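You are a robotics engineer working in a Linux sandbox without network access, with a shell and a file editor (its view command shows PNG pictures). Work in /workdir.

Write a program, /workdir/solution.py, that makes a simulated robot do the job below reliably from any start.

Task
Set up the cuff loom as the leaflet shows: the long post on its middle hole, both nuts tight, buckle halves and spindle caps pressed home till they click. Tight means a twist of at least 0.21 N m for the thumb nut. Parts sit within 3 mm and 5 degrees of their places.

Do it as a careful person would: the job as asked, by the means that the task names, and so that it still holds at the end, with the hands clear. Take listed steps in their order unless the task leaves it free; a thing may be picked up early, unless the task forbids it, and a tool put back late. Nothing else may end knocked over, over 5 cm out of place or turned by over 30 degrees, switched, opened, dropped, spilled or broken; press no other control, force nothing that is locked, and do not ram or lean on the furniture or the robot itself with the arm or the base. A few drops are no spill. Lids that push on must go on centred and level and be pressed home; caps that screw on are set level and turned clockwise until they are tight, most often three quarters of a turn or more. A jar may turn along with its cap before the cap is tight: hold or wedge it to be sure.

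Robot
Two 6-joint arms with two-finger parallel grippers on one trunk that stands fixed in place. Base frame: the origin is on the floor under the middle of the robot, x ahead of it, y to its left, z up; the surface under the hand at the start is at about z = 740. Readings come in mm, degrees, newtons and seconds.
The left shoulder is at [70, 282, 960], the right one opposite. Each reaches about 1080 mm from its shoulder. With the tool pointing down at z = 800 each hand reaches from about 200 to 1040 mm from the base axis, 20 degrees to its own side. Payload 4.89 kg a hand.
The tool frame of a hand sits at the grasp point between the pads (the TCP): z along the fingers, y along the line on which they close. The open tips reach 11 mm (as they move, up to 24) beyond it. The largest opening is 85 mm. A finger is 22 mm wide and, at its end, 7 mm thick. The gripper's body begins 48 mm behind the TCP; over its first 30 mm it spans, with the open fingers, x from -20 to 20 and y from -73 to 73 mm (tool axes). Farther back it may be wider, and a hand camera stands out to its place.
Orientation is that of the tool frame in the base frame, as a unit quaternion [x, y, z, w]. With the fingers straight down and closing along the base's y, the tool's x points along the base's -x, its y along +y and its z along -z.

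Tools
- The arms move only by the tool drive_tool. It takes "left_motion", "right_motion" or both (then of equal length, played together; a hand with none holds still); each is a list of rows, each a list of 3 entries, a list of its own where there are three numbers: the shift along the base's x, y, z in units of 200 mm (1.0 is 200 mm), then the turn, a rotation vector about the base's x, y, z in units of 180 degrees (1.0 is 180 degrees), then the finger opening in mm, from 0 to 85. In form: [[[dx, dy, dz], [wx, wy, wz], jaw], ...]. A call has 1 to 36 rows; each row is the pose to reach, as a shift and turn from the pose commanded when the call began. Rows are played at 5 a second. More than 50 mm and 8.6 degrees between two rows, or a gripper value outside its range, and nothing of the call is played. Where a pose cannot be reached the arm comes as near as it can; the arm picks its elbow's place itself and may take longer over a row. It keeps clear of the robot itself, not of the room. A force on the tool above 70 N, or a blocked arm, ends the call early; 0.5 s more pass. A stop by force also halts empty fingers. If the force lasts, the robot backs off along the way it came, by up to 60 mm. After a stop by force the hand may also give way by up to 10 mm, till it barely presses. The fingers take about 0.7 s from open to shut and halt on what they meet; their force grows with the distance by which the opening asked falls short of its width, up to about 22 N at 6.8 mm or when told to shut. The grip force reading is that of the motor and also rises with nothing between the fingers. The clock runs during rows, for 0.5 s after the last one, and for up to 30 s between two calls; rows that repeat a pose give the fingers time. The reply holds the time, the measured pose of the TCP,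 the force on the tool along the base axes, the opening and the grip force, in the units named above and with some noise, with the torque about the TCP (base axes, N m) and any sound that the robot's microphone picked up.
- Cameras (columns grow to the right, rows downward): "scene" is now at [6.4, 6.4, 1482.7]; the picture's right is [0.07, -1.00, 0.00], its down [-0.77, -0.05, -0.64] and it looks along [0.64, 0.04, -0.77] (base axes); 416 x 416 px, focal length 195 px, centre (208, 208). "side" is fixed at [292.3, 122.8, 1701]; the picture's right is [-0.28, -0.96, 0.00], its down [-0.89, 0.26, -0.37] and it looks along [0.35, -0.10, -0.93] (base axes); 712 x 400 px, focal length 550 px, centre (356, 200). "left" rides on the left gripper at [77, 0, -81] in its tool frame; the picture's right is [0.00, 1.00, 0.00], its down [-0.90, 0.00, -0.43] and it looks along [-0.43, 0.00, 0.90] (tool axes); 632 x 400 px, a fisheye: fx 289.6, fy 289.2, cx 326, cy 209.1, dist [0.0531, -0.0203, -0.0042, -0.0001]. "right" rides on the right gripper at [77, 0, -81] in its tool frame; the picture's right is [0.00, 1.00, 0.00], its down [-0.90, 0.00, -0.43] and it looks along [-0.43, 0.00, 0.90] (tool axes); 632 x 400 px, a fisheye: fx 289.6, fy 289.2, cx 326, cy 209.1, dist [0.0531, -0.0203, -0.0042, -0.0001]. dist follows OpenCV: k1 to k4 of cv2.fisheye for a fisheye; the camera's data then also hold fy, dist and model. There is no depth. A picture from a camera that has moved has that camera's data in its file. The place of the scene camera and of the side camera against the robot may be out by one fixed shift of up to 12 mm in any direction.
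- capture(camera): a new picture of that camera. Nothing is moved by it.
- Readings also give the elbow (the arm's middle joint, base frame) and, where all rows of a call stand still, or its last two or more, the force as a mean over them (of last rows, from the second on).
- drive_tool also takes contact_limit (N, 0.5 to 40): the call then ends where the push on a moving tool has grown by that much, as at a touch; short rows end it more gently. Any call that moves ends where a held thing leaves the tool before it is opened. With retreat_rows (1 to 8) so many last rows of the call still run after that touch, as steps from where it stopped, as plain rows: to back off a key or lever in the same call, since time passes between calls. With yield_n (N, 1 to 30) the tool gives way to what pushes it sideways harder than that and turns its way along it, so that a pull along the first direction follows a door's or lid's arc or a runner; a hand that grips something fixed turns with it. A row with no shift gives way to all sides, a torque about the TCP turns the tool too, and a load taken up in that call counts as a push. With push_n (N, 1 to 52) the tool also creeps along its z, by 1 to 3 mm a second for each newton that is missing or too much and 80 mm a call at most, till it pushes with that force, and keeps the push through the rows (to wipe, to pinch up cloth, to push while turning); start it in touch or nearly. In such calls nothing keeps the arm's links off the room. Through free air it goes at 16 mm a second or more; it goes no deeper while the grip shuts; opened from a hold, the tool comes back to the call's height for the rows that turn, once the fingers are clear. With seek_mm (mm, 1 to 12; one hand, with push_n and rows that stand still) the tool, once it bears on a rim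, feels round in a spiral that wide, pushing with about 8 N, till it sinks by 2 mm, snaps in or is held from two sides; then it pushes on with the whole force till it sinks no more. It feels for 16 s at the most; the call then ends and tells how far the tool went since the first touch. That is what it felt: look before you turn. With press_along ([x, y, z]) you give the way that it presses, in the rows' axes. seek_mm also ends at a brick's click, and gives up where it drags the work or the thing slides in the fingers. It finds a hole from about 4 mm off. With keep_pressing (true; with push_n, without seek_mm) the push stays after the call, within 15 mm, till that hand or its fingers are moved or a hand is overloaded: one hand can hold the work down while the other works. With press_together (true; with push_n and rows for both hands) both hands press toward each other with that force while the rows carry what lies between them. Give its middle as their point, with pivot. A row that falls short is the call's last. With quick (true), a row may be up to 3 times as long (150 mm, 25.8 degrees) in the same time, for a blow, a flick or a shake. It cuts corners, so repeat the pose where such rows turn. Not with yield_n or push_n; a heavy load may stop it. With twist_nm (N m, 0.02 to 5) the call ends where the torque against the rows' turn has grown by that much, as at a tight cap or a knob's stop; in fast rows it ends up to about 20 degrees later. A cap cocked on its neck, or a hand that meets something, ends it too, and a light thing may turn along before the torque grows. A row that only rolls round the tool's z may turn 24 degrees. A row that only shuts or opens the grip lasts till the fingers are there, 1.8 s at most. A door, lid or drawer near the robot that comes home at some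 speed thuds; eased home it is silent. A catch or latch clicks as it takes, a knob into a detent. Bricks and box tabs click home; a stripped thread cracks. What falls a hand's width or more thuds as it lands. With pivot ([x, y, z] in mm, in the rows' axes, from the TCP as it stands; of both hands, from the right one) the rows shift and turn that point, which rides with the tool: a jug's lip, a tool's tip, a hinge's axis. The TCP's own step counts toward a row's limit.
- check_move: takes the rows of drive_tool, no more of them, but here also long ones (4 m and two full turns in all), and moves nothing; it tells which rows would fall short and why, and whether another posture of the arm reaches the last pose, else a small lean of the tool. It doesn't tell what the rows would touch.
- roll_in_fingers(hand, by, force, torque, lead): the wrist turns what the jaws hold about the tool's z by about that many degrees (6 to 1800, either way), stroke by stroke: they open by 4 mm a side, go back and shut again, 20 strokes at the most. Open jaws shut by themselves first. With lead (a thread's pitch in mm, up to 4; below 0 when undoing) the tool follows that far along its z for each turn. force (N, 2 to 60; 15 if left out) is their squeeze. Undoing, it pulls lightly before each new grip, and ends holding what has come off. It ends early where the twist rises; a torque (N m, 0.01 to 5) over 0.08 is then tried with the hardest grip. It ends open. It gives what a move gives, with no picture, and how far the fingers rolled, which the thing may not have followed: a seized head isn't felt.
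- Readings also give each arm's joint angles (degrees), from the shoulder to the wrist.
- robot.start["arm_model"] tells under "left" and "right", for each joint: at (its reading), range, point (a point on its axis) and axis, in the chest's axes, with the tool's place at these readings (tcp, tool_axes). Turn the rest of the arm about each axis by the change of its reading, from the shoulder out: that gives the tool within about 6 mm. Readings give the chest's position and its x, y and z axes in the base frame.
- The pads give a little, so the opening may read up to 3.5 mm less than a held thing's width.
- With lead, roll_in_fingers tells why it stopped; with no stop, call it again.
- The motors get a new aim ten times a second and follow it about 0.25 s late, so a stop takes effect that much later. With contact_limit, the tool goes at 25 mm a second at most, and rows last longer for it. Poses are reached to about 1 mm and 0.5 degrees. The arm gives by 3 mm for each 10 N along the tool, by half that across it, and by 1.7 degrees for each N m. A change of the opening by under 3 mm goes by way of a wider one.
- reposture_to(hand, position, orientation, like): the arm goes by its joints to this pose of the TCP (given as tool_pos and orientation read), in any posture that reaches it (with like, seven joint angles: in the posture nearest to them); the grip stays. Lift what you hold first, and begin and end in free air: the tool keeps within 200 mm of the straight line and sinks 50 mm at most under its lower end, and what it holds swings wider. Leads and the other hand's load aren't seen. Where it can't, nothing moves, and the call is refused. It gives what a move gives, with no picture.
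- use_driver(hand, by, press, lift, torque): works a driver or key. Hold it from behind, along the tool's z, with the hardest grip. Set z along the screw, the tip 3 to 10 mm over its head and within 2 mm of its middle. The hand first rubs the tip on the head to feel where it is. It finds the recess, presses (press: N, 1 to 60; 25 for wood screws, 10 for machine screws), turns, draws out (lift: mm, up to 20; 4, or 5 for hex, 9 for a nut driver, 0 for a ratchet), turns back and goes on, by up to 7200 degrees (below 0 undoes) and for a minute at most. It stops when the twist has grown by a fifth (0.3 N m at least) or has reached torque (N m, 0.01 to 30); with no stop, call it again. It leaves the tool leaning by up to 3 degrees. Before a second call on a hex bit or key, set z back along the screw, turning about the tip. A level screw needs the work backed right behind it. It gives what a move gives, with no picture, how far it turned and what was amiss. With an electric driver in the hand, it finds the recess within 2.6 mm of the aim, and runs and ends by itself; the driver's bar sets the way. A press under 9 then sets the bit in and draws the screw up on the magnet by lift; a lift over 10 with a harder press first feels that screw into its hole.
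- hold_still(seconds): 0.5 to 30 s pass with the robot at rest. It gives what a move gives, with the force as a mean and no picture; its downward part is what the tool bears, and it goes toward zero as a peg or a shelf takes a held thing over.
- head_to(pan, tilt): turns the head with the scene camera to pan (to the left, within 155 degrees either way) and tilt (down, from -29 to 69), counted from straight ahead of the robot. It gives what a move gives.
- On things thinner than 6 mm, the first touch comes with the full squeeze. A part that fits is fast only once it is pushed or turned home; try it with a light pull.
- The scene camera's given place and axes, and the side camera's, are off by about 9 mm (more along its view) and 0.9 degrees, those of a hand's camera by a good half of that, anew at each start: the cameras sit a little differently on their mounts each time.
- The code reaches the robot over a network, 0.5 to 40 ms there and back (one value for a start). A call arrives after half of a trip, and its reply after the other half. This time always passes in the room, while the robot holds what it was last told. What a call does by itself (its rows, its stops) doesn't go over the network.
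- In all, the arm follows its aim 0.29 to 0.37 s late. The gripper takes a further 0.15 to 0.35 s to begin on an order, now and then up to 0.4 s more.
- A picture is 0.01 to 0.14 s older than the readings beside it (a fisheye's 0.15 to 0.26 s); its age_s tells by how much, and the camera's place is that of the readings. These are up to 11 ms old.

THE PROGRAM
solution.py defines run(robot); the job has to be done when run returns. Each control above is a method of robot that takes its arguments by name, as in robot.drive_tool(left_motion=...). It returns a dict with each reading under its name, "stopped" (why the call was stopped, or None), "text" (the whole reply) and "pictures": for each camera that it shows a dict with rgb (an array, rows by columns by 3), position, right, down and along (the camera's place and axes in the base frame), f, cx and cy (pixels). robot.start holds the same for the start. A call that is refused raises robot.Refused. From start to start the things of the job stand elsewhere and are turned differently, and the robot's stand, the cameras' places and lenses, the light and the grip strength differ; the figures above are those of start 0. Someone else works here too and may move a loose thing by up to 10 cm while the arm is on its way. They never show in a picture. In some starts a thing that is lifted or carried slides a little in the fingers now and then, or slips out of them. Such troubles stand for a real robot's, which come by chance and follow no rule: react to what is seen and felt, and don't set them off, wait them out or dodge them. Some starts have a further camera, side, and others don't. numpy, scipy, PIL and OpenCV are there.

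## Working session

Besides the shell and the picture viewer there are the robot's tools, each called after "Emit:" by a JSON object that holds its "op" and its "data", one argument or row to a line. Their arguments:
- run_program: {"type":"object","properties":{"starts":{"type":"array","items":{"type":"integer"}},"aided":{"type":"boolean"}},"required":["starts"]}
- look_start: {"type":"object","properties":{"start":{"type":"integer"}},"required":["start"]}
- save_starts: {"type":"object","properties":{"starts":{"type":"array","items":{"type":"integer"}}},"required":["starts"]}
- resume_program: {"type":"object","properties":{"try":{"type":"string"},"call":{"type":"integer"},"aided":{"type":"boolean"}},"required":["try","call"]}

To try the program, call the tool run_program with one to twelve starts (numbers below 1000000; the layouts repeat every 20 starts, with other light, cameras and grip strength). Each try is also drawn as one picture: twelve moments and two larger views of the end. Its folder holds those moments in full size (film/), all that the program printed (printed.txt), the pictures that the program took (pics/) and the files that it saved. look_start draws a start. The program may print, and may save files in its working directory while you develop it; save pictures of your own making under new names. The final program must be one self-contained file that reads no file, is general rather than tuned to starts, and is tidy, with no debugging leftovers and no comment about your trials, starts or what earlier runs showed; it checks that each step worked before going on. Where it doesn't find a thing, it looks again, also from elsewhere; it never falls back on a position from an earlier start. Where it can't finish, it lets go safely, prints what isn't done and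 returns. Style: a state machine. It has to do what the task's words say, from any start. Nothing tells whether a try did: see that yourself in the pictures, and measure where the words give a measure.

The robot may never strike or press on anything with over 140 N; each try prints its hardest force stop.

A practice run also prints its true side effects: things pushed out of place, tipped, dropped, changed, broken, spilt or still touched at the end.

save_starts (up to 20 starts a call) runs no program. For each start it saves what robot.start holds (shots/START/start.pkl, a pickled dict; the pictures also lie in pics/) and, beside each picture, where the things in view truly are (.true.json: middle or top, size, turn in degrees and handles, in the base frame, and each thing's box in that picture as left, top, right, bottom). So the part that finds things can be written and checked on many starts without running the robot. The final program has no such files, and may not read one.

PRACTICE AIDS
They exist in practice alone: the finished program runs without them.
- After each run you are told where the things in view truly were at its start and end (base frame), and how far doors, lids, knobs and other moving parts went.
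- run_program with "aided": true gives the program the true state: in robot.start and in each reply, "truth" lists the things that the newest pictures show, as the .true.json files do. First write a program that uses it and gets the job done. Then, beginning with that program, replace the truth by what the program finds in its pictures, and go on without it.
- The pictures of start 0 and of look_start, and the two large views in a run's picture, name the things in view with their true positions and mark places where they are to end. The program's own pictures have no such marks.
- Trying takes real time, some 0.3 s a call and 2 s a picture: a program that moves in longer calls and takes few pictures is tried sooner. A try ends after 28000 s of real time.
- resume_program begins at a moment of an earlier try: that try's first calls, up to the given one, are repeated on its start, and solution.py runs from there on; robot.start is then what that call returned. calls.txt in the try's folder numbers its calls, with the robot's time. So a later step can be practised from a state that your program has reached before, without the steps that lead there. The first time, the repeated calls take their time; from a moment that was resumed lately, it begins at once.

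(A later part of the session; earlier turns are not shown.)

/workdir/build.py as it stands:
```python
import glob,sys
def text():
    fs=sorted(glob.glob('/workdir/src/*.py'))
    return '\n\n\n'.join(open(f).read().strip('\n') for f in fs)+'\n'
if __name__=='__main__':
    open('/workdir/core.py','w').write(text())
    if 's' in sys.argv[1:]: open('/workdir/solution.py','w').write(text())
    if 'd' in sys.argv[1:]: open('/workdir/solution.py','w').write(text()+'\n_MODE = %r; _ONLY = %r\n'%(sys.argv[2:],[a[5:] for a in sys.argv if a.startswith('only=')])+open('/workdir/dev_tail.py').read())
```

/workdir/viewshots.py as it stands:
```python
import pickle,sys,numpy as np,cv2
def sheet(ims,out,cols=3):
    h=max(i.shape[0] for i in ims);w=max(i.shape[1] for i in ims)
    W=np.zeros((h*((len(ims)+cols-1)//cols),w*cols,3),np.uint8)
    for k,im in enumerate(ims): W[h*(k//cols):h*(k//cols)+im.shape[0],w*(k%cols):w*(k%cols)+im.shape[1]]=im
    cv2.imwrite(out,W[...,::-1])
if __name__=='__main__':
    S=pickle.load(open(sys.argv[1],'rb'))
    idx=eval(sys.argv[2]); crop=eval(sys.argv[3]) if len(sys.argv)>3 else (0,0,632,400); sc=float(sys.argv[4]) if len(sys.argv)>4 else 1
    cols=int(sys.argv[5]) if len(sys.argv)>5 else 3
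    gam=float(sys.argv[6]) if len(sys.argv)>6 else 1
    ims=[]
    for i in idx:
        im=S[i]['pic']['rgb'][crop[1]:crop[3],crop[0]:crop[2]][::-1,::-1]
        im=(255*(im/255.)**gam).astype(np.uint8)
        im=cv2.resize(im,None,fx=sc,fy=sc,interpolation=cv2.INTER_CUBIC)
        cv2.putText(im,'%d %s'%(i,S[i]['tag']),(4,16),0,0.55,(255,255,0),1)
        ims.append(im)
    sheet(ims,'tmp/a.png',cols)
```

```bash
cd /workdir; python3 build.py s; cmp solution.py solution_026.py && echo clean; grep -n "STATE\|PRINT" runs/028_start108/log.txt | head -70 | cut -c1-150
```

```text
clean
1:STATE survey  t0
42:PRINT survey: the close pictures don't show the parts where the overview did
43:STATE recover  t63
45:STATE survey  t65
84:PRINT survey: the close pictures don't show the parts where the overview did
85:STATE recover  t126
87:STATE survey  t128
147:STATE choose  t188
148:STATE search short post t188
169:STATE search short post t213
190:STATE search short post t233
218:STATE search short post t263
239:STATE search short post t281
258:STATE search short post t300
286:STATE search short post t328
314:STATE search short post t359
333:STATE search short post t375
354:STATE search short post t392
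377:STATE search short post t414
400:STATE search short post t433
419:STATE search short post t450
440:STATE search short post t465
463:STATE search short post t486
484:STATE search short post t501
505:STATE search short post t519
524:STATE search short post t535
547:STATE search short post t554
568:STATE search short post t568
589:STATE search short post t582
610:STATE search short post t599
629:STATE search short post t616
648:STATE search short post t633
669:STATE search short post t651
688:STATE search short post t664
707:STATE search short post t678
728:STATE choose short post t694
729:STATE locate short post t694
736:STATE pick short post t703
746:STATE carry short post t716
749:PRINT short post: the part slipped out of the fingers
750:STATE recover short post t721
756:STATE search short post t724
777:STATE search short post t734
807:STATE search short post t766
828:STATE choose short post t784
829:STATE locate short post t784
838:STATE pick short post t800
848:STATE carry short post t812
851:STATE aim short post t814
862:STATE approach short post t814
867:STATE feel short post t820
870:STATE press short post t822
873:STATE release short post t825
878:STATE check short post t829
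881:PRINT short post: done
882:STATE choose short post t829
884:STATE locate long post t829
891:STATE pick long post t836
901:STATE carry long post t849
904:STATE aim long post t853
909:STATE approach long post t853
914:STATE feel long post t859
917:STATE press long post t861
920:STATE release long post t864
925:STATE check long post t868
928:PRINT long post: done
929:STATE choose long post t868
932:STATE locate nut of the short post t868
939:STATE pick nut of the short post t874
949:STATE carry nut of the short post t885
```

```bash
cd /workdir; cat src/f_bench.py
```

```text
# ----------------------------------------------------------------------------- the table

GROUPS = ((SHORT_POST, LONG_POST), (ORANGE,), (GREEN,), (TONGUE, SOCKET), (NUT, NUT), (CAP, CAP))


class Bench:
    """What is known of the things on the table, and ways to look at them."""

    def __init__(self, arms):
        self.arms, self.loose, self.mounted = arms, [], []
        self.bed = self.block = self.clutter = self.busy = self.first = None

    def bodies(self, *without):
        things = (*self.loose, *self.mounted, self.block, self.bed)
        return [thing.body for thing in things if thing and thing not in without]

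    def use(self, arm):
        """Makes room for an arm."""
        for other in self.arms:
            if other is not arm:
                other.park()

    def overview(self, x=600.0):
        """Pictures of the whole table from high up."""
        views = []
        for arm in self.arms:
            self.use(arm)
            for y in (150, 440):
                arm.travel(arm.within_reach(pointing_down((x, y * arm.sign, 1030), 90 * arm.sign)),
                           jaw=None if arm.held_width else 85)
                views.append(arm.view())
        return views

    def circle(self, arm, point, stations):
        """Pictures of a point from stations round it, each (yaw, height, distance back)."""
        self.use(arm)
        views = []
        for yaw, z, back in stations:
            pose = pointing_down((*point[:2], z), yaw)
            arm.travel(arm.within_reach(pose.shifted(-back * pose.R[:, 0])), jaw=85)
            views.append(arm.view())
        return views

    def look_round(self, spot, visit):
        """Pictures of a spot from high enough to touch nothing that may stand there."""
        arm = cheapest((distance(arm.base[:2], spot[:2]) + 0.3 * distance(arm.aim.p, spot), arm)
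                       for arm in self.arms)[1]
        point = np.clip(spot[:2], (340, -560), (780, 560))
        swing, back = ((60, 20), (90, -35), (35, 70))[visit % 3]
        return self.circle(arm, point, ((180 - swing, 925, 10), (180, 925, back), (180 + swing, 925, 10)))

    def pick_out(self, views, groups, least, calibrated=True):
        """The best candidates for the parts of each group."""
        things = []
        for group in groups:
            wanted, others = list(group), [thing.body for thing in things]
            for merit, thing in standing(views, list(dict.fromkeys(group)), others, calibrated):
                if merit > least and thing.kind in wanted:
                    wanted.remove(thing.kind)
                    things.append(thing)
        return things

    def survey(self, views):
        """Calibrates both cameras on parts seen from far and near, and finds the bed and the parts."""
        self.loose, self.bed, self.block = [], None, None
        views = views + self.overview()
        anchors, close = self.pick_out(views, GROUPS[:4], 0.62, calibrated=False), []
        if not anchors:
            raise Fault("none of the parts is in sight")
        for arm in self.arms[::-1]:
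            anchor = cheapest((distance(thing.middle[:2], (520, 200 * arm.sign)) - 6 * thing.kind.shape.middle[2],
                               thing) for thing in anchors)[1]
            close += [(view, anchor) for view in
                      self.circle(arm, anchor.middle, ((180, 930, 60), (105, 860, 15), (255, 860, 15)))]
        views = views + [view for view, _ in close]
        calibrate(views, anchors)
        if any(likeness([view], anchor.kind, anchor.pose) < 0.7 for view, anchor in close):
            raise Fault("the close pictures don't show the parts where the overview did")
        self.loose = self.pick_out(views, GROUPS, 0.68)
        calibrate(views, self.loose)
        if not self.find_bed(views):
            raise Fault("the bed isn't in sight")
        self.find_block(views)
        self.find_clutter(views)
        self.first = views, self.bodies()

    def move_bed(self, pose):
        for thing in self.mounted:
            thing.pose = pose @ self.bed.pose.inv() @ thing.pose
        self.bed = self.bed or Thing(BED, pose)
        self.bed.pose = pose

    def find_bed(self, views, others=()):
        """Looks for the bed all over the table. Tells whether it was found."""
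        pose, share = bed_in(views, [*self.bodies(self.bed, *self.mounted), *others])
        if share > 0.55:
            self.move_bed(pose)
        return share > 0.55

    def check_bed(self, views, others=(), may_slide=False):
        """Measures the bed again where it was, or slid along its length. Tells whether it's still there."""
        fits, others = [], [*self.bodies(self.bed, *self.mounted), *others]
        for slide in range(-24, 25, 8) if may_slide else (0,):
            shift = slide * self.bed.pose.R[:, 0]
            on_it = [(thing.kind.shape, thing.pose.shifted(shift)) for thing in self.mounted]
            pose, share = fit(views, BED.shape, self.bed.pose.shifted(shift), (1.5, 1.5, 0, 0, 0, 0.4), (5, 3, 2),
                              others=others + on_it)
            fits.append((share - 0.03 * bool(slide), pose))
        share, pose = best_first(fits)[0]
        if share > 0.5:
            self.move_bed(pose)
        return share > 0.5

    def find_block(self, views):
        """The block is the wooden thing near the bed in which two spindles stand."""
        best, others = 0.9, self.bodies()
        for merit, block in standing(views, [BLOCK], others):
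            seeing = showing(views, block.middle) or views
            fits = [settle(seeing, SPINDLE, block.pose @ place, others, (1, 1, 0, 0, 0, 0), (3, 2))
                    for place in IN_BLOCK]
            merit += np.mean([share for share, _ in fits]) - distance(block.middle, self.bed.middle) / 1000
            if merit > best:
                best, self.block, spindles = merit, block, [Thing(SPINDLE, pose) for _, pose in fits]
        if self.block:
            self.loose += spindles
        return bool(self.block)

    def find_clutter(self, views):
        """Notes where there are other things: where no picture shows the bare table, and how busy it looks."""
        bare, rough, seen = np.transpose([
            [view.sample(mask.astype(np.float32), view.project(Relief.GRID))
             for mask in (*view.masks("table"), *view.masks("rough"), view.clear)] for view in views], (1, 0, 2, 3))
        unknown = Relief(self.bodies()).heights[..., -1] <= TABLE
        covered = cv2.medianBlur((bare.max(0) < 0.5).astype(np.uint8), 9)
        self.clutter = Relief([], 40.0 * unknown * covered)
        self.busy = cv2.GaussianBlur(rough.sum(0) * unknown / (seen.sum(0) + 0.1), (0, 0), 12)

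    def refresh(self, views, fallen):
        """Finds again the loose parts that a fallen one has struck aside."""
        for thing in self.loose:
            seeing, others = showing(views, thing.middle)[:3], self.bodies(thing)
            if (seeing and thing is not fallen and thing.kind is not SPINDLE
                    and distance(thing.middle, fallen.middle) < 150
                    and likeness(seeing, thing.kind, thing.pose, others) < 0.7):
                moved = [found.pose for merit, found in standing(views, [thing.kind], others)
                         if merit > 0.72 and distance(found.middle, thing.middle) < 80]
                thing.pose = moved[0] if moved else thing.pose

    def sunk(self, thing):
        """How deep a part would be in the table or in something fixed; below 0 if it would float."""
        points = thing.pose(thing.kind.shape.points)
        fixed, loose = ([shape.depth(pose.inv()(points)) for shape, pose in bodies]
                        for bodies in (self.bodies(*self.loose), [other.body for other in self.loose]))
        return max(TABLE - points[:, 2].min(), *fixed, *np.minimum(loose, 0))

    def in_holes(self):
        """The poses in which a spindle may stand or lean in the free holes of the block and the bed."""
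        holes = [self.bed.pose @ Pose.flat(x, y, 4) for x, y in TAB_HOLES.values()]
        holes += [self.block.pose @ place for place in IN_BLOCK] if self.block else []
        return [hole.turned(lean, hole([0, 0, 5])) for hole, lean in product(holes, [0 * UP, *circle(0, 0, 0, 6, 6)])
                if all(distance(hole.p, thing.pose.p) > 10 for thing in self.loose + self.mounted)]

    def candidates(self, views, kind, spot, hints, was_seen):
        """Where views of a spot, or of the whole table, may show a missing part, as (merit, thing).

        It may be at one of the hinted poses. Elsewhere it must rest on something, and a part that
        was seen in the survey is hardly a thing that has lain there since then.
        """
        def doubt(thing):
            seeing = showing(first_views, thing.middle)[:3] if was_seen and kind is not SPINDLE else []
            old = likeness(seeing, kind, thing.pose, near(first_bodies, thing.middle, 60)) if seeing else 0
            return max(0.0, old - 0.2) + 0.5 * self.busy[tuple(self.clutter.cells(thing.middle)[::-1])]

        def add(candidates):
            for merit, thing in candidates:
                plain = merit > 0.86 and thing.pose.tilt < 1
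                merit -= np.clip((abs(self.sunk(thing)) - 1.5) / 20, 0, 0.3) + (0 if plain else doubt(thing))
                found.append((merit, thing))

        (first_views, first_bodies), others, found = self.first, self.bodies(), []
        hints = hints + self.in_holes() if kind is SPINDLE else hints
        for hint, (spread, handicap) in product(hints, (((1, 1, 3, 1, 1, 1), 0), (ANYHOW, 0.06))):
            seeing = showing(views, hint.p, 450)[:3]
            if seeing:
                merit, pose = settle(seeing, kind, hint, others, spread, (5, 3, 2, 2), Pose(p=hint.p))
                found.append((merit - handicap, Thing(kind, kind.plainest(pose))))
        if kind is not SPINDLE:
            add(standing(views, [kind], others, rests=RESTS[:2]))
            add(tumbled(views, kind, others, doubt) if all(merit < 0.85 for merit, _ in found) else ())
        elif spot is not None:
            add(SpindleFinder(views, spot, others).candidates())
        return ranked(found)
```

```bash
cd /workdir; sed -n 1,215p runs/028_start108/log.txt | grep -v "^   #\|land" | cut -c1-260; sed -n 700,730p runs/028_start108/log.txt | grep -v "^   #\|land" | cut -c1-260; cat rec.py; cat t7.py
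```

```text
STATE survey  t0
     standing short post 0.78 [ 621. -257.  771.] t0; long post 0.75 [667. 100. 771.] t0;
     standing orange bobbin 0.88 [423. 198. 762.] t0;
     standing green bobbin 0.85 [ 748. -280.  762.] t0;
     standing buckle socket 0.90 [518. 272. 746.] t0; buckle tongue 0.78 [ 525. -324.  746.] t0;
PRINT survey: the close pictures don't show the parts where the overview did
STATE recover  t63
STATE survey  t65
     standing long post 0.75 [669. 112. 771.] t0; short post 0.73 [ 587. -331.  771.] t0;
     standing orange bobbin 0.86 [427. 194. 762.] t0;
     standing green bobbin 0.91 [ 748. -266.  762.] t0;
     standing buckle socket 0.87 [523. 270. 746.] t0; buckle tongue 0.83 [ 523. -325.  746.] t0;
PRINT survey: the close pictures don't show the parts where the overview did
STATE recover  t126
STATE survey  t128
     standing short post 0.77 [668.  98. 771.] t0; short post 0.73 [ 586. -331.  771.] t0;
     standing orange bobbin 0.86 [428. 193. 762.] t0;
     standing green bobbin 0.91 [ 747. -266.  762.] t0;
     standing buckle socket 0.86 [524. 269. 746.] t0; buckle tongue 0.84 [ 522. -325.  746.] t0;
     standing long post 0.77 [669. 122. 771.] t0; short post 0.51 [ 588. -323.  771.] t0;
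     standing orange bobbin 0.96 [428. 194. 762.] t0;
     standing green bobbin 0.90 [ 748. -266.  762.] t0;
     standing buckle socket 0.88 [524. 270. 746.] t0; buckle tongue 0.86 [ 523. -324.  746.] t0;
     standing thumb nut 0.89 [592. 260. 747.] t0; thumb nut 0.79 [ 423. -164.  747.] t0; thumb nut 0.54 [785. 567. 748.] t0; thumb nut 0.50 [ 644. -543.  748.] t0;
     standing spindle cap 0.91 [ 312. -180.  749.] t0; spindle cap 0.84 [1017. -194.  749.] t0; spindle cap 0.79 [753.  71. 749.] t0; spindle cap 0.68 [1002.  577.  749.] t0;
     bed share 0.71 [522.18 -49.8  740.  ] yaw -90.0 tilt 0.0 moved [1.18 0.2  0.  ]
     bed share 0.59 [522.03 -49.91 740.  ] yaw 89.9 tilt 0.0 moved [1.03 0.09 0.  ]
     standing spindle block 0.71 [ 654. -646.  748.] t0; spindle block 0.70 [698. -49. 748.] t0; spindle block 0.58 [1040. -600.  748.] t0; spindle block 0.34 [ 534. -473.  748.] t0;
     mounts [array([-0.66, -0.41, 10.53, -0.  ,  0.07,  0.  ]), array([  2.17,   5.86, -11.54,  -0.24,  -0.06,  -0.15])] bed [522.18 -49.8  740.  ] yaw -90.0 tilt 0.0
      long post [668.47 152.39 740.  ] yaw 88.6 tilt 0.0
      orange bobbin [427.52 194.18 740.  ] yaw 0.0 tilt 0.0
      green bobbin [ 748.23 -265.95  740.  ] yaw 0.0 tilt 0.0
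      buckle socket [503.86 260.02 740.  ] yaw -154.9 tilt 0.0
      buckle tongue [ 522.17 -324.1   740.  ] yaw 162.6 tilt 0.0
      thumb nut [591.87 259.73 740.  ] yaw 0.0 tilt 0.0
      thumb nut [ 422.96 -164.69  740.  ] yaw 0.0 tilt 0.0
      spindle cap [ 311.17 -180.5   740.  ] yaw 0.0 tilt 0.0
      spindle cap [1017.34 -193.77  740.  ] yaw 0.0 tilt 0.0
      spindle [697.76 -75.17 744.  ] yaw 90.1 tilt 0.0
      spindle [697.59 -23.14 744.  ] yaw 90.1 tilt 0.0
STATE choose  t188
STATE search short post t188
     bed share 0.57 [522.62 -28.36 740.  ] yaw -90.2 tilt 0.0 moved [ 0.43 -2.55  0.  ]
     bed share 0.59 [522.62 -34.41 740.  ] yaw -90.2 tilt 0.0 moved [ 0.43 -0.6   0.  ]
     bed share 0.62 [522.62 -41.78 740.  ] yaw -90.2 tilt 0.0 moved [0.44 0.03 0.  ]
     bed share 0.71 [522.69 -49.83 740.  ] yaw -90.1 tilt 0.0 moved [ 0.5  -0.03  0.  ]
     bed share 0.59 [522.69 -58.04 740.  ] yaw -90.1 tilt 0.0 moved [ 0.52 -0.24  0.  ]
     bed share 0.58 [522.77 -67.49 740.  ] yaw -89.9 tilt 0.0 moved [ 0.59 -1.69  0.  ]
     bed share 0.57 [522.78 -71.91 740.  ] yaw -89.9 tilt 0.0 moved [0.6 1.9 0. ]
     settle candidates short post merit 0.09 [522.94  90.95 755.68] yaw -90.0 tilt 0.3 moved [ 0.06 -0.35 -2.25] truth-est [  63.   -438.44  -16.3 ] tilt 90
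     settle candidates short post merit 0.09 [522.76  91.3  756.16] yaw -89.8 tilt 1.4 moved [-0.12 -0.59 -1.46] truth-est [  63.17 -438.2   -17.09] tilt 90
     standing short post 0.79 [ 586. -330.  771.] t0;
     candidates short post 0.66 [ 586. -330.  771.] t0; short post 0.23 [ 590. -358.  732.] t133; short post 0.09 [523. 107. 786.] t0; truth-est [ 0.3  -1.41 -0.55] tilt 90
STATE search short post t213
     bed share 0.50 [523.03 -26.91 740.  ] yaw -90.0 tilt 0.0 moved [ 0.3  -1.07  0.  ]
     bed share 0.50 [523.03 -35.73 740.  ] yaw -90.0 tilt 0.0 moved [ 0.32 -1.9   0.  ]
     bed share 0.56 [523.05 -43.59 740.  ] yaw -90.1 tilt 0.0 moved [ 0.35 -1.75  0.  ]
     bed share 0.70 [523.01 -50.19 740.  ] yaw -90.1 tilt 0.0 moved [ 0.33 -0.35  0.  ]
     bed share 0.61 [522.96 -54.26 740.  ] yaw -89.9 tilt 0.0 moved [0.29 3.57 0.  ]
     bed share 0.51 [523.05 -62.24 740.  ] yaw -89.9 tilt 0.0 moved [0.39 3.59 0.  ]
     bed share 0.45 [523.04 -72.85 740.  ] yaw -90.0 tilt 0.0 moved [0.39 0.98 0.  ]
     standing short post 0.81 [ 586. -331.  771.] t0;
     candidates short post 0.68 [ 586. -331.  771.] t0; truth-est [ 0.16 -0.32 -0.55] tilt 90
STATE search short post t233
     bed share 0.50 [522.49 -28.72 740.  ] yaw -89.8 tilt 0.0 moved [-0.56 -2.53  0.  ]
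     bed share 0.55 [522.28 -40.62 740.  ] yaw -89.9 tilt 0.0 moved [-0.76 -6.43  0.  ]
     bed share 0.65 [522.26 -49.6  740.  ] yaw -89.9 tilt 0.0 moved [-0.77 -7.41  0.  ]
     bed share 0.64 [522.17 -49.96 740.  ] yaw -89.9 tilt 0.0 moved [-0.84  0.23  0.  ]
     bed share 0.64 [522.17 -50.81 740.  ] yaw -89.9 tilt 0.0 moved [-0.83  7.38  0.  ]
     bed share 0.54 [522.37 -65.73 740.  ] yaw -89.7 tilt 0.0 moved [-0.61  0.45  0.  ]
     bed share 0.52 [522.44 -71.79 740.  ] yaw -89.8 tilt 0.0 moved [-0.54  2.4   0.  ]
     settle candidates short post merit 0.07 [521.76  90.74 759.72] yaw -89.8 tilt 0.3 moved [-0.19 -0.43  1.79] truth-est [  64.24 -438.24  -20.34] tilt 90
     settle candidates short post merit 0.07 [520.96  88.92 758.81] yaw -90.1 tilt 1.1 moved [-0.61 -1.67  0.57] truth-est [  64.65 -436.99  -19.12] tilt 90
     bed share 0.60 [523.4  -41.02 740.  ] yaw -90.2 tilt 0.0 moved [ 1.75 -2.55  0.  ]
     bed share 0.68 [523.51 -47.17 740.  ] yaw -90.3 tilt 0.0 moved [ 1.86 -0.7   0.  ]
     bed share 0.67 [523.5  -49.55 740.  ] yaw -90.2 tilt 0.0 moved [1.83 4.92 0.  ]
     bed share 0.58 [523.27 -60.89 740.  ] yaw -90.2 tilt 0.0 moved [1.59 1.58 0.  ]
     bed share 0.56 [523.19 -70.79 740.  ] yaw -90.2 tilt 0.0 moved [ 1.51 -0.32  0.  ]
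     standing
     candidates 
STATE search short post t678
     bed share 0.53 [521.89 -23.27 740.  ] yaw -89.7 tilt 0.0 moved [-1.73 -0.1   0.  ]
     bed share 0.53 [522.04 -34.65 740.  ] yaw -89.8 tilt 0.0 moved [-1.54 -3.47  0.  ]
     bed share 0.55 [522.   -39.03 740.  ] yaw -89.7 tilt 0.0 moved [-1.55  0.15  0.  ]
     bed share 0.73 [522.46 -50.36 740.  ] yaw -90.0 tilt 0.0 moved [-1.05 -3.19  0.  ]
     bed share 0.71 [521.81 -51.2  740.  ] yaw -89.7 tilt 0.0 moved [-1.67  3.98  0.  ]
     bed share 0.55 [522.21 -63.14 740.  ] yaw -89.8 tilt 0.0 moved [-1.23  0.03  0.  ]
     bed share 0.51 [522.54 -71.83 740.  ] yaw -89.9 tilt 0.0 moved [-0.86 -0.66  0.  ]
     standing short post 0.83 [ 586. -331.  771.] t0;
     candidates short post 0.70 [ 586. -331.  771.] t0; truth-est [ 0.31 -0.19 -0.55] tilt 90
STATE choose short post t694
STATE locate short post t694
     taking cost 9.9 right [ 582.22 -347.07  781.98] yaw 78.0 tilt 180.0 w 40 56.0 pen 0.0
from core import *
import pickle,glob
np.set_printoptions(suppress=True,precision=2,linewidth=220)
def load(run): return pickle.load(open(glob.glob(f'/workdir/runs/{run}*/rec.pkl')[0],'rb'))
def pose(o,h): return Pose(Rotation.from_quat(o[h+'_orientation']).as_matrix(),o[h+'_tool_pos'])
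def views(R,mounts=None):
    mounts=mounts or {h:Unknown(MOUNT,MOUNT_SPREAD,MOUNT) for h in('left','right')}
    V={};last=R[0][2]
    for h in('left','right'): V[h]=View(last['pictures'][h],pose(last,h),last[h+'_width'],mounts[h])
    k=0
    for n,(name,kw,o) in enumerate(R):
        if name=='capture':
            h=kw['camera'];k+=1;V[k]=View(o['pictures'][h],pose(last,h),last[h+'_width'],mounts[h]);V[k].side=h
            t=o.get('truth');V[k].truth=t['things'] if isinstance(t,dict) else t
        elif 'left_tool_pos' in o: last=o
    return V,mounts
def logged_mounts(run):
    import re
    l=[l for l in open(glob.glob(f'/workdir/runs/{run}*/log.txt')[0]) if 'mounts' in l][-1]
    a=[np.array([float(x) for x in m.split(',')]) for m in re.findall(r'array\(\[(.*?)\]\)',l)]
    M={}
    for h,v in zip(('left','right'),a): M[h]=Unknown(MOUNT,MOUNT_SPREAD,MOUNT);M[h].move(v)
    return M
from viewshots import sheet
def draw(v,bodies=(),crop=None,sc=1,reach=2,text=''):
    im=cv2.resize(v.rgb,None,fx=sc,fy=sc,interpolation=cv2.INTER_CUBIC) if sc!=1 else v.rgb.copy()
    for s,p in bodies:
        e=Edges(v,s,p,reach,[b for b in bodies if b[1] is not p])
        for q,w in zip(v.project(p(e.points)),e.weight): cv2.circle(im,tuple(int(round(x)) for x in (q+0.5)*sc-0.5),1 if sc>1 else 0,(0,255,0) if w>0 else (255,0,255),-1)
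    if crop is not None:
        c=v.project(np.array(crop[0],float));r=crop[1];x0=int(np.clip(c[0]-r,0,632-2*r));y0=int(np.clip(c[1]-r,0,400-2*r))
        im=im[int(y0*sc):int((y0+2*r)*sc),int(x0*sc):int((x0+2*r)*sc)]
    im=np.ascontiguousarray(im[::-1,::-1]);cv2.putText(im,str(text),(4,16),0,0.55,(255,255,0),1)
    return im
from rec import *
import sys,time,core
class FR:
    Refused=KeyError
    def __init__(s,R): s.start=R[0][2]
def offline(run,verbose=True):
    R=load(run);w=Worker(FR(R));M={a.side:a.mount for a in w.arms};V,_=views(R,M)
    b=w.bench;it=iter([[V[5],V[6],V[7]],[V[8],V[9],V[10]]])
    b.overview=lambda *a:[V[k] for k in(1,2,3,4)];b.circle=lambda *a:next(it)
    t0=time.time();b.survey([V['left'],V['right']])
    if verbose: print('survey %.1fs'%(time.time()-t0),[a.mount.values for a in w.arms],[t.kind.name[:8] for t in b.loose])
    return w,V,R
if __name__=='__main__':
    ims=[]
    for run in sys.argv[1:]:
        try: w,V,R=offline(run)
        except Fault as e: print(run,e);continue
        b=w.bench
        h=Relief(b.bodies()).heights[...,0]-TABLE;c=b.clutter.heights[...,0]-TABLE
        im=np.dstack([c*4,np.clip(h*3+60*(h>0),0,255),h*0]).astype(np.uint8);ims.append(np.ascontiguousarray(im.transpose(1,0,2)[::-1,::-1]))
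        for job in w.jobs:
            t0=time.time();parts=[t for t in b.loose if t.kind is job.kind]
            c,arm,tool,hold,part=min([(*w.planner.taking(job,p,w.arms),p) for p in parts],key=lambda x:x[0])
            pc,pt=w.planner.placing(job,arm,hold,hold.grasp.inv(),part)
            print('  ',job.name,'%.1f'%c,arm.side,tool.p,'%.0f'%tool.yaw,'place %.1f %.0f'%(pc,pt.yaw),'%.1fs'%(time.time()-t0))
            b.loose.remove(part);part.pose=w.planner.home(job);job.thing=part;b.mounted.append(part)
    cv2.imwrite('tmp/a.png',np.hstack(ims)[...,::-1])
```

```bash
cd /workdir; ls src; cat src/d_view.py
```

```text
a_head.py
b_geom.py
c_shape.py
c_shape2.py
c_shape3.py
c_shape4.py
d_view.py
d_view2.py
d_view3.py
d_view4.py
e_arm.py
f_bench.py
g_jobs.py
h_work.py
i_work.py
# ----------------------------------------------------------------------------- pictures

# The nominal place of a hand's camera in the tool frame, and by how much it may be off.
MOUNT = Pose(turn([0, -25.42, 0]) @ turn([0, 0, 90]), (77.0, 0.0, -81.0))
MOUNT_SPREAD = (4, 4, 6, 0.6, 0.6, 0.6)

# Lowest hue, highest hue and least saturation of each coloured material.
TINTS = {"red": (-25, 7, 0.33), "orange": (7, 27, 0.42), "wood": (22, 43, 0.25),
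         "brass": (36, 66, 0.42), "green": (85, 140, 0.18), "blue": (200, 240, 0.40)}
# The share of that saturation which is left at each brightness.
GLARE = np.interp(np.arange(256), (150, 215, 250), (1, 0.8, 0.33))


def disc(radius):
    return cv2.getStructuringElement(cv2.MORPH_ELLIPSE, (2 * radius + 1,) * 2)


def morphed(mask, operation, radius):
    return cv2.morphologyEx(mask.astype(np.uint8), operation, disc(radius)) > 0


class View:
    """One picture of a hand camera. `mount` is that camera's place on the tool, an Unknown."""

    def __init__(self, picture, tool, opening, mount):
        self.rgb = np.asarray(picture["rgb"])
        self.tool, self.mount = tool, mount
        self.focal = np.array([picture["f"], picture.get("fy", picture["f"])], float)
        self.centre = np.array([picture["cx"], picture["cy"]], float)
        self.dist = np.array(picture["dist"], float)
        self.gripper = (gripper_shape(opening), tool)
        self.colour = self.balanced()
        self.known_masks = {}

    def balanced(self):
        """The picture scaled so that the grey of the table has no tint and a value of 160."""
        image = self.rgb.astype(np.float32)
        pixels = image[::4, ::4].reshape(-1, 3)
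        light = pixels.mean(1)
        grey = pixels[(light > 70) & (light < 235) & (np.ptp(pixels, axis=1) < 0.25 * light)]
        if len(grey) < 100:
            return image
        tint = np.median(grey / grey.mean(1, keepdims=True), axis=0)
        return image * (160.0 / np.median(grey.mean(1)) / tint).astype(np.float32)

    @property
    def camera(self):
        return self.tool @ self.mount.pose

    def bend(self, angle):
        square, k = angle * angle, self.dist
        return 1 + square * (k[0] + square * (k[1] + square * (k[2] + square * k[3])))

    def pixels(self, local):
        """Pixels of points given in the camera's frame."""
        across = np.maximum(np.hypot(local[..., 0], local[..., 1]), 1e-9)
        angle = np.minimum(np.arctan2(across, local[..., 2]), 1.5)
        scale = angle * self.bend(angle) / across
        return local[..., :2] * scale[..., None] * self.focal + self.centre

    def project(self, points):
        return self.pixels(self.camera.inv()(points))

    def rays(self, pixels):
        """Directions in the base frame along which pixels look."""
        flat = (np.asarray(pixels, float) - self.centre) / self.focal
        across = np.maximum(np.linalg.norm(flat, axis=-1), 1e-9)
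        angle = across
        for _ in range(5):
            angle = across / self.bend(angle)
        local = np.concatenate([flat * (np.sin(angle) / across)[..., None],
                                np.cos(angle)[..., None]], -1)
        return local @ self.camera.R.T

    def on_level(self, pixels, z):
        rays, origin = self.rays(pixels), self.camera.p
        return origin + rays * ((z - origin[2]) / np.minimum(rays[..., 2], -1e-3))[..., None]

    def inside(self, pixels, margin=3):
        rows, columns = self.rgb.shape[:2]
        return ((pixels[..., 0] > margin) & (pixels[..., 0] < columns - 1 - margin)
                & (pixels[..., 1] > margin) & (pixels[..., 1] < rows - 1 - margin)
                & (np.linalg.norm((pixels - self.centre) / self.focal, axis=-1) < 1.04))

    def sample(self, image, pixels, interpolation=cv2.INTER_LINEAR):
        pixels = pixels.astype(np.float32)
        return cv2.remap(image, pixels[..., 0], pixels[..., 1], interpolation)

    def cast(self, shape, pose, rays):
        return shape.cast(pose.inv()(self.camera.p), rays @ pose.R)

    def first_met(self, bodies, rays):
        """How far each ray goes till it meets one of the bodies, and the material there."""
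        depth, material = np.full(len(rays), np.inf), np.full(len(rays), -1)
        for body in bodies:
            its_depth, its_material = self.cast(*body, rays)
            depth, material = np.minimum(depth, its_depth), np.where(its_depth < depth, its_material, material)
        return depth, material

    @cached_property
    def clear(self):
        """The pixels that the hand doesn't hide."""
        rows, columns = self.rgb.shape[:2]
        grid = np.stack(np.meshgrid(np.arange(1.5, columns, 4), np.arange(1.5, rows, 4)), -1)
        open_ = self.cast(*self.gripper, self.rays(grid).reshape(-1, 3))[1] < 0
        clear = (self.inside(grid) & open_.reshape(grid.shape[:2])).astype(np.float32)
        return cv2.resize(clear, (columns, rows)) > 0.8

    def masks(self, name):
        """The pixels of a material, of the bare "table" or of "rough" places, by one or more measures."""
        if name not in self.known_masks:
            self.known_masks[name] = np.array(self.coloured(name)) & self.clear
        return self.known_masks[name]

    def coloured(self, name):
        hue, saturation, value = cv2.split(cv2.cvtColor(self.colour, cv2.COLOR_RGB2HSV))
        if name in ("table", "rough"):
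            rough = cv2.morphologyEx(cv2.blur(value, (2, 2)), cv2.MORPH_GRADIENT, np.ones((3, 3))) >= 16
            return [rough if name == "rough" else ~rough & (saturation < 0.12) & (value > 85) & (value < 205)]
        if name == "black":  # How dark it looks depends on shade and glare.
            small = np.where(self.clear, value.clip(125, 500), 160)[::4, ::4] / 2
            around = 2.0 * cv2.resize(cv2.medianBlur(small.astype(np.uint8), 41), value.shape[::-1])
            bluish = cv2.blur(self.colour[..., 2] - self.colour[..., 0], (3, 3)).clip(None, 12)
            light = (value - 2 * bluish) / around
            return [(light < most) & (saturation < 0.4) for most in (0.22, 0.3, 0.4, 0.52, 0.66)]
        low, high, least = TINTS[name]
        found = ((hue - low) % 360 < high - low) & (saturation > least * GLARE[self.rgb.max(2)]) & (value > 35)
        if name == "brass":  # It mirrors what is round it, and the lamps.
            found |= (hue > 26) & (hue < high) & (saturation > 0.3) & morphed(found, cv2.MORPH_DILATE, 5)
            found |= (self.rgb.min(2) > 215) & morphed(found, cv2.MORPH_CLOSE, 12)
        return [found]

    def draw(self, image, corner, shape, pose, solids, shades):
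        """Paints solids of a shape, the farthest first, into a window of the picture."""
        corners = np.round((self.project(pose(shape.corners)) - corner) * 8).astype(np.int32)
        depth = np.linalg.norm(pose(shape.middles) - self.camera.p, axis=1)
        for i in sorted(solids, key=lambda i: -depth[i]):
            outline = cv2.convexHull(corners[shape.starts[i]:shape.starts[i + 1]])
            cv2.fillConvexPoly(image, outline, shades[i], shift=3)

    def overlap(self, kind, pose, others=()):
        """How well a part at a pose covers its colour's patch.

        Gives the pixels in both, the pixels in either, and the pixel shift that would centre it.
        """
        shape, material, eye = kind.shape, MATERIALS.index(kind.material), self.camera.p
        middle, outline = pose(shape.middle), self.project(pose(shape.corners))
        margin = int(2 + 8 * self.focal[0] / distance(middle, eye))
        low = np.maximum(outline.min(0).astype(int) - margin, 0)
        high = np.minimum(outline.max(0).astype(int) + margin, self.rgb.shape[1::-1])
        if (high - low < 3).any():
            return 0, 0, np.zeros(2)
        image, window = np.zeros((high - low)[::-1], np.uint8), np.s_[low[1]:high[1], low[0]:high[0]]
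        shades = [1 if solid[2] == material else 2 for solid in shape.solids]
        self.draw(image, low, shape, pose, range(len(shades)), shades)
        whole = (image == 1).sum()
        for other, place in others:
            solids = other.in_the_way(*place.inv()([eye, middle]), material)
            if solids:
                self.draw(image, low, other, place, solids, [2] * len(other.solids))
        clear = self.clear[window] & (image != 2)
        model = (image == 1) & clear
        if model.sum() <= 0.3 * whole:
            return 0, 0, np.zeros(2)
        around = cv2.dilate(model.astype(np.uint8), np.ones((2 * margin + 1,) * 2)) > 0
        patch = max((mask[window] & clear & around for mask in self.masks(kind.material)),
                    key=lambda patch: (model & patch).sum() / (model | patch).sum())
        shift = np.argwhere(patch).mean(0) - np.argwhere(model).mean(0) if patch.any() else np.zeros(2)
        return int((model & patch).sum()), int((model | patch).sum()), shift[::-1]
```

```bash
cd /workdir; cat src/d_view2.py src/d_view3.py
```

```text
# ----------------------------------------------------------------------------- edge fitting

class Edges:
    """The edges of a shape that a view should show, and where the picture has them."""

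    def __init__(self, view, shape, pose, reach, others=()):
        self.view = view
        pixels = view.project(pose(shape.points))
        eye = pose.inv()(view.camera.p)
        depth = np.linalg.norm(shape.points - eye, axis=1)
        rays = (shape.points - eye) / depth[:, None]
        shown = np.einsum("nfk,nk->nf", shape.faces, rays) < 0
        outline = shown[:, 0] != shown[:, 1]
        crease = shown.all(1) & ~shape.smooth & (shape.material == METAL)
        index = np.flatnonzero(np.where(shape.is_hole, shown[:, 0], outline | crease) & view.inside(pixels))
        index = index[shape.cast(eye, rays[index])[0] > depth[index] - 0.25]

        along = view.project(pose(shape.points[index] + 0.1 * shape.tangents[index])) - pixels[index]
        normal = unit(along)[:, ::-1] * (1, -1)
        outward = view.project(pose(shape.points[index] + 0.1 * shape.faces[index].sum(1)))
        normal *= np.where(((outward - pixels[index]) * normal).sum(1) < 0, -1, 1)[:, None]
        keep, materials = np.linalg.norm(along, axis=1) > 0.03, []
        for step, beyond in ((-1.5, 0), (2.0, 30)):
            beside = view.rays(pixels[index] + step * normal)
            own_depth, own = view.cast(shape, pose, beside)
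            other_depth, other = view.first_met(others, beside)
            materials.append(np.where(other_depth < own_depth, other, own))
            keep &= other_depth > depth[index] - 3
            keep &= view.cast(*view.gripper, beside)[0] > depth[index] + beyond
        (inner, outer), own = materials, shape.material[index]
        plain = shape.is_hole[index] | ((own == METAL) & ((outer == METAL) | (outer < 0)))
        keep &= plain | ((inner == own) & (outer != own))

        self.points, self.normal = shape.rounded(index[keep], rays[index[keep]]), normal[keep]
        self.search(view.project(pose(self.points)), (MIX[own] - MIX[outer])[keep], plain[keep], reach)

    def search(self, pixels, mix, plain, reach):
        """Looks across each edge for the steepest change of the right kind."""
        self.found, self.weight = pixels, np.zeros(len(pixels))
        if not len(pixels):
            return
        steps = np.arange(-np.ceil(reach) - 1.5, np.ceil(reach) + 1.6, 0.5)
        line = pixels[:, None] + steps[None, :, None] * self.normal[:, None]
        beside = 0.8 * self.normal[:, None, ::-1] * (1, -1)
        profile = sum(self.view.sample(self.view.colour, line + k * beside, cv2.INTER_CUBIC)
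                      for k in (-1, 0, 1)) / 3
        change = (profile[:, :-4] + profile[:, 1:-3] - profile[:, 3:-1] - profile[:, 4:]) / 2
        steep = np.where(plain[:, None], np.linalg.norm(change, axis=2) / 1.7,
                         np.einsum("nsc,nc->ns", change, mix))
        steps = steps[2:-2]
        peak = (steep[:, 1:-1] >= steep[:, :-2]) & (steep[:, 1:-1] > steep[:, 2:])
        merit = peak * np.maximum(steep[:, 1:-1], 0) * np.exp(-(steps[1:-1] / reach) ** 2)
        best, rows = merit.argmax(1) + 1, np.arange(len(pixels))
        before, top, after = (steep[rows, best + k] for k in (-1, 0, 1))
        offset = steps[best] + 0.25 * (before - after) / np.minimum(before - 2 * top + after, -1e-6)
        good = (merit.max(1) > 0) & (top > 4)
        self.found = pixels + np.where(good, offset, 0)[:, None] * self.normal
        self.weight = np.where(good, np.minimum(top / 20, 1), 0)

    def misses(self, pose, mount):
        """Pixels by which the edges of the shape at this pose miss those found."""
        local = ((self.view.tool @ mount).inv() @ pose)(self.points)
        return ((self.view.pixels(local) - self.found) * self.normal).sum(1)


def solve(sightings, unknowns, reach):
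    """Moves the unknowns (things' poses, cameras' mounts) so that edges meet those found.

    `sightings` pairs Edges with the Unknown of their thing. Gives the share of edges that meet.
    """
    columns = [(unknown, i) for unknown in unknowns for i in unknown.free]
    weight = np.concatenate([edges.weight for edges, _ in sightings])
    if (weight > 0).sum() < 8:
        return 0.0
    miss, slopes = [], []
    for edges, thing in sightings:
        mount = edges.view.mount
        miss.append(edges.misses(thing.pose, mount.pose))
        slopes.append(np.zeros((len(edges.weight), len(columns))))
        for k, (unknown, i) in enumerate(columns):
            if unknown in (thing, mount):
                poses = [u.moved(0.01 * np.eye(6)[i]) if u is unknown else u.pose for u in (thing, mount)]
                slopes[-1][:, k] = (edges.misses(*poses) - miss[-1]) * 100
    miss, slopes = np.concatenate(miss), np.vstack(slopes)
    prior = np.array([2.0 / unknown.spread[i] ** 2 for unknown, i in columns])
    values, step = np.array([unknown.values[i] for unknown, i in columns]), np.zeros(len(columns))
    for soft in np.array([1, 0.7, 0.5, 0.35, 0.25, 0.25]) * reach:
        weighted = slopes.T * weight / (1 + ((miss + slopes @ step) / soft) ** 2)
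        step = -np.linalg.solve(weighted @ slopes + np.diag(prior), weighted @ miss + prior * values)
    for (unknown, i), amount in zip(columns, step):
        unknown.move(amount * np.eye(6)[i])
    return float(np.mean((np.abs(miss + slopes @ step) < 1.0) & (weight > 0)))


def fit(views, shape, pose, spread, reaches=(4, 2, 2), frame=None, others=()):
    """Moves a shape till its edges lie on the pictures'. Gives the pose and the share that do."""
    thing, share = Unknown(pose, spread, frame), 0.0
    for reach in reaches:
        share = solve([(Edges(view, shape, thing.pose, reach, others), thing) for view in views],
                      [thing], reach)
    return thing.pose, share
# ----------------------------------------------------------------------------- finding things

TABLE = 740.0
AREA = np.array([[200.0, -620.0], [1060.0, 620.0]])
LIGHT_AND_TINT = np.float32([[1 / 3, -2], [1 / 3, 0], [1 / 3, 2]])
# How far a fit may shift and turn a part, and the attitudes (rotation vectors) in which one may rest.
ON_TABLE, ANYHOW = (10, 10, 0, 0, 0, 10), (5, 5, 5, 6, 6, 6)
RESTS = ((0, 0, 0), (0, 180, 0), (0, 35, 0), (0, -35, 0), (0, 80, 0), (0, -140, 0), (90, 0, 0), (-90, 0, 0))


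def near(bodies, point, reach):
    return [(shape, pose) for shape, pose in bodies
            if distance(pose(shape.middle), point) < reach + shape.radius]


def showing(views, point, reach=600.0):
    """The views that have a point in their frame, not too far off, the nearest first."""
    views = sorted(views, key=lambda view: distance(point, view.camera.p))
    return [view for view in views if view.inside(view.project(point)) and distance(point, view.camera.p) < reach]


def likeness(views, kind, pose, others=()):
    """The share of overlap between a part and its colour's patches, over all views."""
    both, either = np.array([view.overlap(kind, pose, others)[:2] for view in views]).T
    if not either.any():
        return 0.0
    return float(np.average(both / np.maximum(either, 1), weights=np.sqrt(either)))


def patches(views, kind, others):
    """Where unknown things of a part's colour and about its size may lie, as (spot, view)."""
    found = []
    for view, mask in ((view, mask) for view in views for mask in view.masks(kind.material)):
        mask = cv2.morphologyEx(mask.astype(np.uint8), cv2.MORPH_CLOSE, np.ones((3, 3)))
        _, _, stats, middles = cv2.connectedComponentsWithStats(mask)
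        spots = view.on_level(middles, TABLE + 10)
        depth = np.linalg.norm(spots - view.camera.p, axis=1)
        width = np.sqrt(stats[:, 4]) * depth / view.focal[0]
        keep = ((stats[:, 4] > 25) & (width > 0.35 * kind.size) & (width < 1.9 * kind.size)
                & (spots[:, :2] > AREA[0]).all(1) & (spots[:, :2] < AREA[1]).all(1)
                & (view.first_met(others, view.rays(middles))[1] != MATERIALS.index(kind.material)))
        found += [(-depth[i], spots[i], view) for i in np.flatnonzero(keep)]
    return [(spot, view) for _, spot, view in best_first(found)]


def centred(views, kind, pose, others=(), level=True):
    """Shifts a part onto its colour's patches, on its level or freely."""
    for _ in range(2):
        middle = pose(kind.shape.middle)
        stiffness, pull = np.diag([1e-3, 1e-3, 1e6 if level else 0.02]), np.zeros(3)
        for view in views:
            ray = view.rays(view.project(middle) + view.overlap(kind, pose, others)[2])
            across = np.eye(3) - np.outer(ray, ray)
            stiffness, pull = stiffness + across, pull + across @ (view.camera.p - middle)
        pose = pose.shifted(np.linalg.solve(stiffness, pull))
    return pose


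def settle(views, kind, pose, others=(), spread=ON_TABLE, reaches=(4, 2, 2), frame=None):
    """Fits a part that lies about at a pose. Gives its merit (0 to 1) and its pose."""
    frame, others = frame or Pose(p=pose(kind.shape.middle)), near(others, pose.p, 150)
    pose, share = fit(views, kind.shape, pose, spread, reaches, frame, others)
    if kind.material == "metal":
        return share, pose
    if kind is NUT:  # Only its hub tells which way up it is.
        rim = np.concatenate([[0], *(Edges(view, HUB, pose, 1, others).weight for view in views)])
        share += 0.6 * max(0.0, rim.mean() - 0.2)
    return 0.7 * likeness(views, kind, pose, others) + 0.3 * share, pose


def guesses(views, kind, point, rests, others, level):
    """The ways in which a part may lie with its middle near a point, as (likeness, pose)."""
    found = []
    for rest in rests:
        for yaw in range(0, 360, 360 if kind.is_round and rest[1] % 180 == rest[0] else 15):
            attitude = turn(yaw * UP) @ turn(rest)
            pose = centred(views, kind, Pose(attitude, point - attitude @ kind.shape.middle), others, level)
            found.append((likeness(views, kind, pose, others), pose))
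    return best_first(found)


def standing(views, kinds, others=(), calibrated=True, rests=RESTS[:1]):
    """Where the views may show parts of one colour upright on the table, as (merit, thing).

    Once the cameras are calibrated, all views that have the place in frame must agree on its pose.
    """
    found = []
    for spot, view in patches(views, kinds[0], others):
        claims = [merit for merit, thing in found if distance(thing.middle, spot) < thing.kind.size]
        if max(claims, default=0) > 0.8 or len(claims) > 8 * len(kinds):
            continue
        around, seeing = near(others, spot, 150), showing(views, spot)[:6] or [view]
        for kind in kinds:
            point = view.on_level(view.project(spot), TABLE + kind.shape.middle[2])
            for alike, pose in guesses([view], kind, point, rests, around, level=True)[:3]:
                if alike < 0.45:
                    break
                merit, pose = settle([view], kind, pose, around)
                if not calibrated:
                    merit = (merit + np.mean([likeness([other], kind, centred([other], kind, pose)) or 0.5
                                              for other in seeing])) / 2
                elif merit > 0.45 and len(seeing) > 1:
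                    merit, pose = settle(seeing, kind, centred(seeing, kind, pose, around), around)
                found.append((merit, Thing(kind, kind.plainest(pose))))
    return ranked(found)


def in_space(views, kind, spot, view, others):
    """The point on a view's ray to a spot at which most views show a part's colour, if they do."""
    ray = unit(spot - view.camera.p)
    far = min(view.first_met(others, ray[None])[0][0], (TABLE - view.camera.p[2]) / ray[2])
    points = view.camera.p + (far - np.arange(8, 90, 3))[:, None] * ray
    shares = []
    for other in views:
        blur = kind.size / 6 * other.focal[0] / distance(spot, other.camera.p)
        colour, clear = (other.sample(cv2.GaussianBlur(mask.astype(np.float32), (0, 0), blur),
                                      other.project(points[None]))[0]
                         for mask in (other.masks(kind.material).mean(0), other.clear))
        shares.append(colour + 0.4 * (1 - clear))
    score = np.mean(shares, axis=0) - (points[:, 2] - TABLE) / 1000
    return points[score.argmax()] if score.max() > 0.35 else None


def climb(views, kind, pose, others):
    """Turns a part step by step so that it covers its colour's patches better."""
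    alike = likeness(views, kind, pose, others)
    for angle in (16, 16, 8, 8, 4, 4):
        for axis in np.vstack([np.eye(3), -np.eye(3)]):
            turned = centred(views, kind, pose.turned(angle * axis, pose(kind.shape.middle)), others, level=False)
            alike, pose = best_first([(alike, pose), (likeness(views, kind, turned, others), turned)])[0]
    return pose


def resting(views, kind, pose, others, relief):
    """A part slid along the line of sight of its best view till it rests on something."""
    view = max(views, key=lambda view: likeness([view], kind, centred([view], kind, pose, others), others))
    for _ in range(2):
        pose = centred([view], kind, pose, others)
        ray = pose(kind.shape.middle) - view.camera.p
        pose = pose.shifted(-ray / ray[2] * relief.gaps(pose(kind.shape.points))[0])
    return pose


def tumbled(views, kind, others, doubt):
    """Where the views may show a part in any attitude and on top of anything, as (merit, thing)."""
    places, found, relief = [], [], Relief(others)
    for spot, view in patches(views, kind, others):
        seeing = showing(views, spot)[:3]
        point = in_space(seeing, kind, spot, view, others) if len(seeing) > 1 else None
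        if point is not None and all(distance(point, other) > 0.6 * kind.size for _, other, _ in places):
            alike, pose = guesses(seeing, kind, point, RESTS[:1], near(others, point, 100), level=False)[0]
            places.append((alike - doubt(Thing(kind, pose)), point, seeing))
    for _, point, seeing in best_first(places)[:3]:
        around, starts = near(others, point, 100), []
        for alike, pose in guesses(seeing, kind, point, RESTS, around, level=False):
            pose = kind.plainest(pose)
            if alike > 0.4 and all(distance(pose.R, other.R) > 0.6 for other in starts):
                starts.append(pose)
        for start in ([climb(seeing, kind, pose, around) for pose in starts[:6]] + starts * kind.is_round
                      + [resting(seeing, kind, pose, around, relief) for pose in starts[:12]]):
            merit, pose = settle(seeing, kind, start, around, ANYHOW, (5, 3, 2, 2))
            found.append((merit - 0.03, Thing(kind, kind.plainest(pose))))
    return found


def ranked(found):
    """The best of each group of candidates that claim the same place, best first."""
    best = []
    for merit, thing in best_first(found):
        if all(distance(thing.middle, other.middle) > 0.4 * (thing.kind.size + other.kind.size)
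               for _, other in best):
            best.append((merit, thing))
    return best


def edge_map(views, low, high, z, step, faint=20.0):
    """The directions of the edges that the views show on a level, as doubled-angle vectors."""
    x, y = np.meshgrid(*(np.arange(low[k], high[k], step / 2) for k in (0, 1)))
    grid = np.stack([x, y, np.full_like(x, z)], -1)
    total, count = np.zeros(x.shape, np.complex64), np.zeros(x.shape, np.float32)
    for view in views:
        pixels = view.project(grid)
        image = cv2.GaussianBlur(view.sample(view.colour, pixels), (0, 0), 0.8) @ LIGHT_AND_TINT
        slope = (cv2.Sobel(image, -1, 1, 0) + 1j * cv2.Sobel(image, -1, 0, 1)) / 8
        seen = cv2.erode(view.sample(view.clear.astype(np.float32), pixels), np.ones((5, 5)))
        seen *= (350 / np.linalg.norm(grid - view.camera.p, axis=2)) ** 3
        total += seen * (slope ** 2).sum(2) / ((np.abs(slope) ** 2).sum(2) + faint)
        count += seen
    total /= count + 0.2
    return cv2.GaussianBlur(np.dstack([total.real, total.imag]), (0, 0), 2.0)[::2, ::2].copy()


def match_outline(edges, low, step, points, tangents, yaws):
    """Slides an outline over an edge map. Gives its best place for each yaw, best first."""
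    half, best = int(np.linalg.norm(points[:, :2], axis=1).max() / step) + 2, []
    edges = cv2.copyMakeBorder(edges, half, half, half, half, cv2.BORDER_CONSTANT)
    for yaw in yaws:
        frame = Pose.flat(0, 0, 0, yaw)
        cells = np.round(frame(points)[:, :2] / step).astype(int) + half
        along = frame(tangents)
        across = -(along[:, 0] + 1j * along[:, 1]) ** 2
        outline = np.zeros((2 * half + 1, 2 * half + 1, 2), np.float32)
        outline[cells[:, 1], cells[:, 0]] = np.c_[across.real, across.imag]
        _, score, _, cell = cv2.minMaxLoc(cv2.matchTemplate(edges, outline, cv2.TM_CCORR))
        best.append((score / np.linalg.norm(outline, axis=2).sum(),
                     Pose.flat(*(low + step * np.array(cell)), TABLE, yaw)))
    return best_first(best)


def bed_in(views, others, step=3.0):
    """The bed's pose and the share of its edges that the views bear out."""
    bed = BED.shape
    top = (np.abs(bed.points[:, 2] - BED_TOP) < 5) & (bed.faces[:, :, 2].max(1) > 0.9) & ~bed.is_hole
    top &= np.hypot(np.abs(bed.points[:, 0] + 10) - 175, bed.points[:, 1]) > 6
    edges = edge_map(views, *AREA, TABLE + BED_TOP, step)
    pose = match_outline(edges, AREA[0], step, bed.points[top], bed.tangents[top], range(0, 360, 2))[0][1]
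    fits = [fit(views, bed, pose @ Pose.flat(0, 0, 0, flip), ON_TABLE, (5, 3, 2), others=others)
            for flip in (0, 180)]
    return max(fits, key=lambda entry: entry[1])


def calibrate(views, things):
    """Finds how the cameras sit on the hands, from things that stood still for all the views."""
    unknowns = {thing: Unknown(thing.pose, (20, 20, 0, 0, 0, 0 if thing.kind.is_round else 20))
                for thing in things}
    pairs, sightings = [], []
    for thing in things:
        for view in showing(views, thing.middle, 520):
            merit, pose = settle([view], thing.kind, centred([view], thing.kind, thing.pose))
            if merit > 0.7:
                pairs.append((view, thing))
                sightings.append((Edges(view, thing.kind.shape, pose, 2), unknowns[thing]))
    everything = [*unknowns.values(), *{id(view.mount): view.mount for view in views}.values()]
    for reach in (12, 3, 2, 2) if pairs else ():
        if reach == 2:
            sightings = [(Edges(view, *thing.body, reach, [t.body for t in things if t is not thing]),
                          unknowns[thing]) for view, thing in pairs]
        solve(sightings, everything, reach)
        for thing in things:
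            thing.pose = unknowns[thing].pose
```

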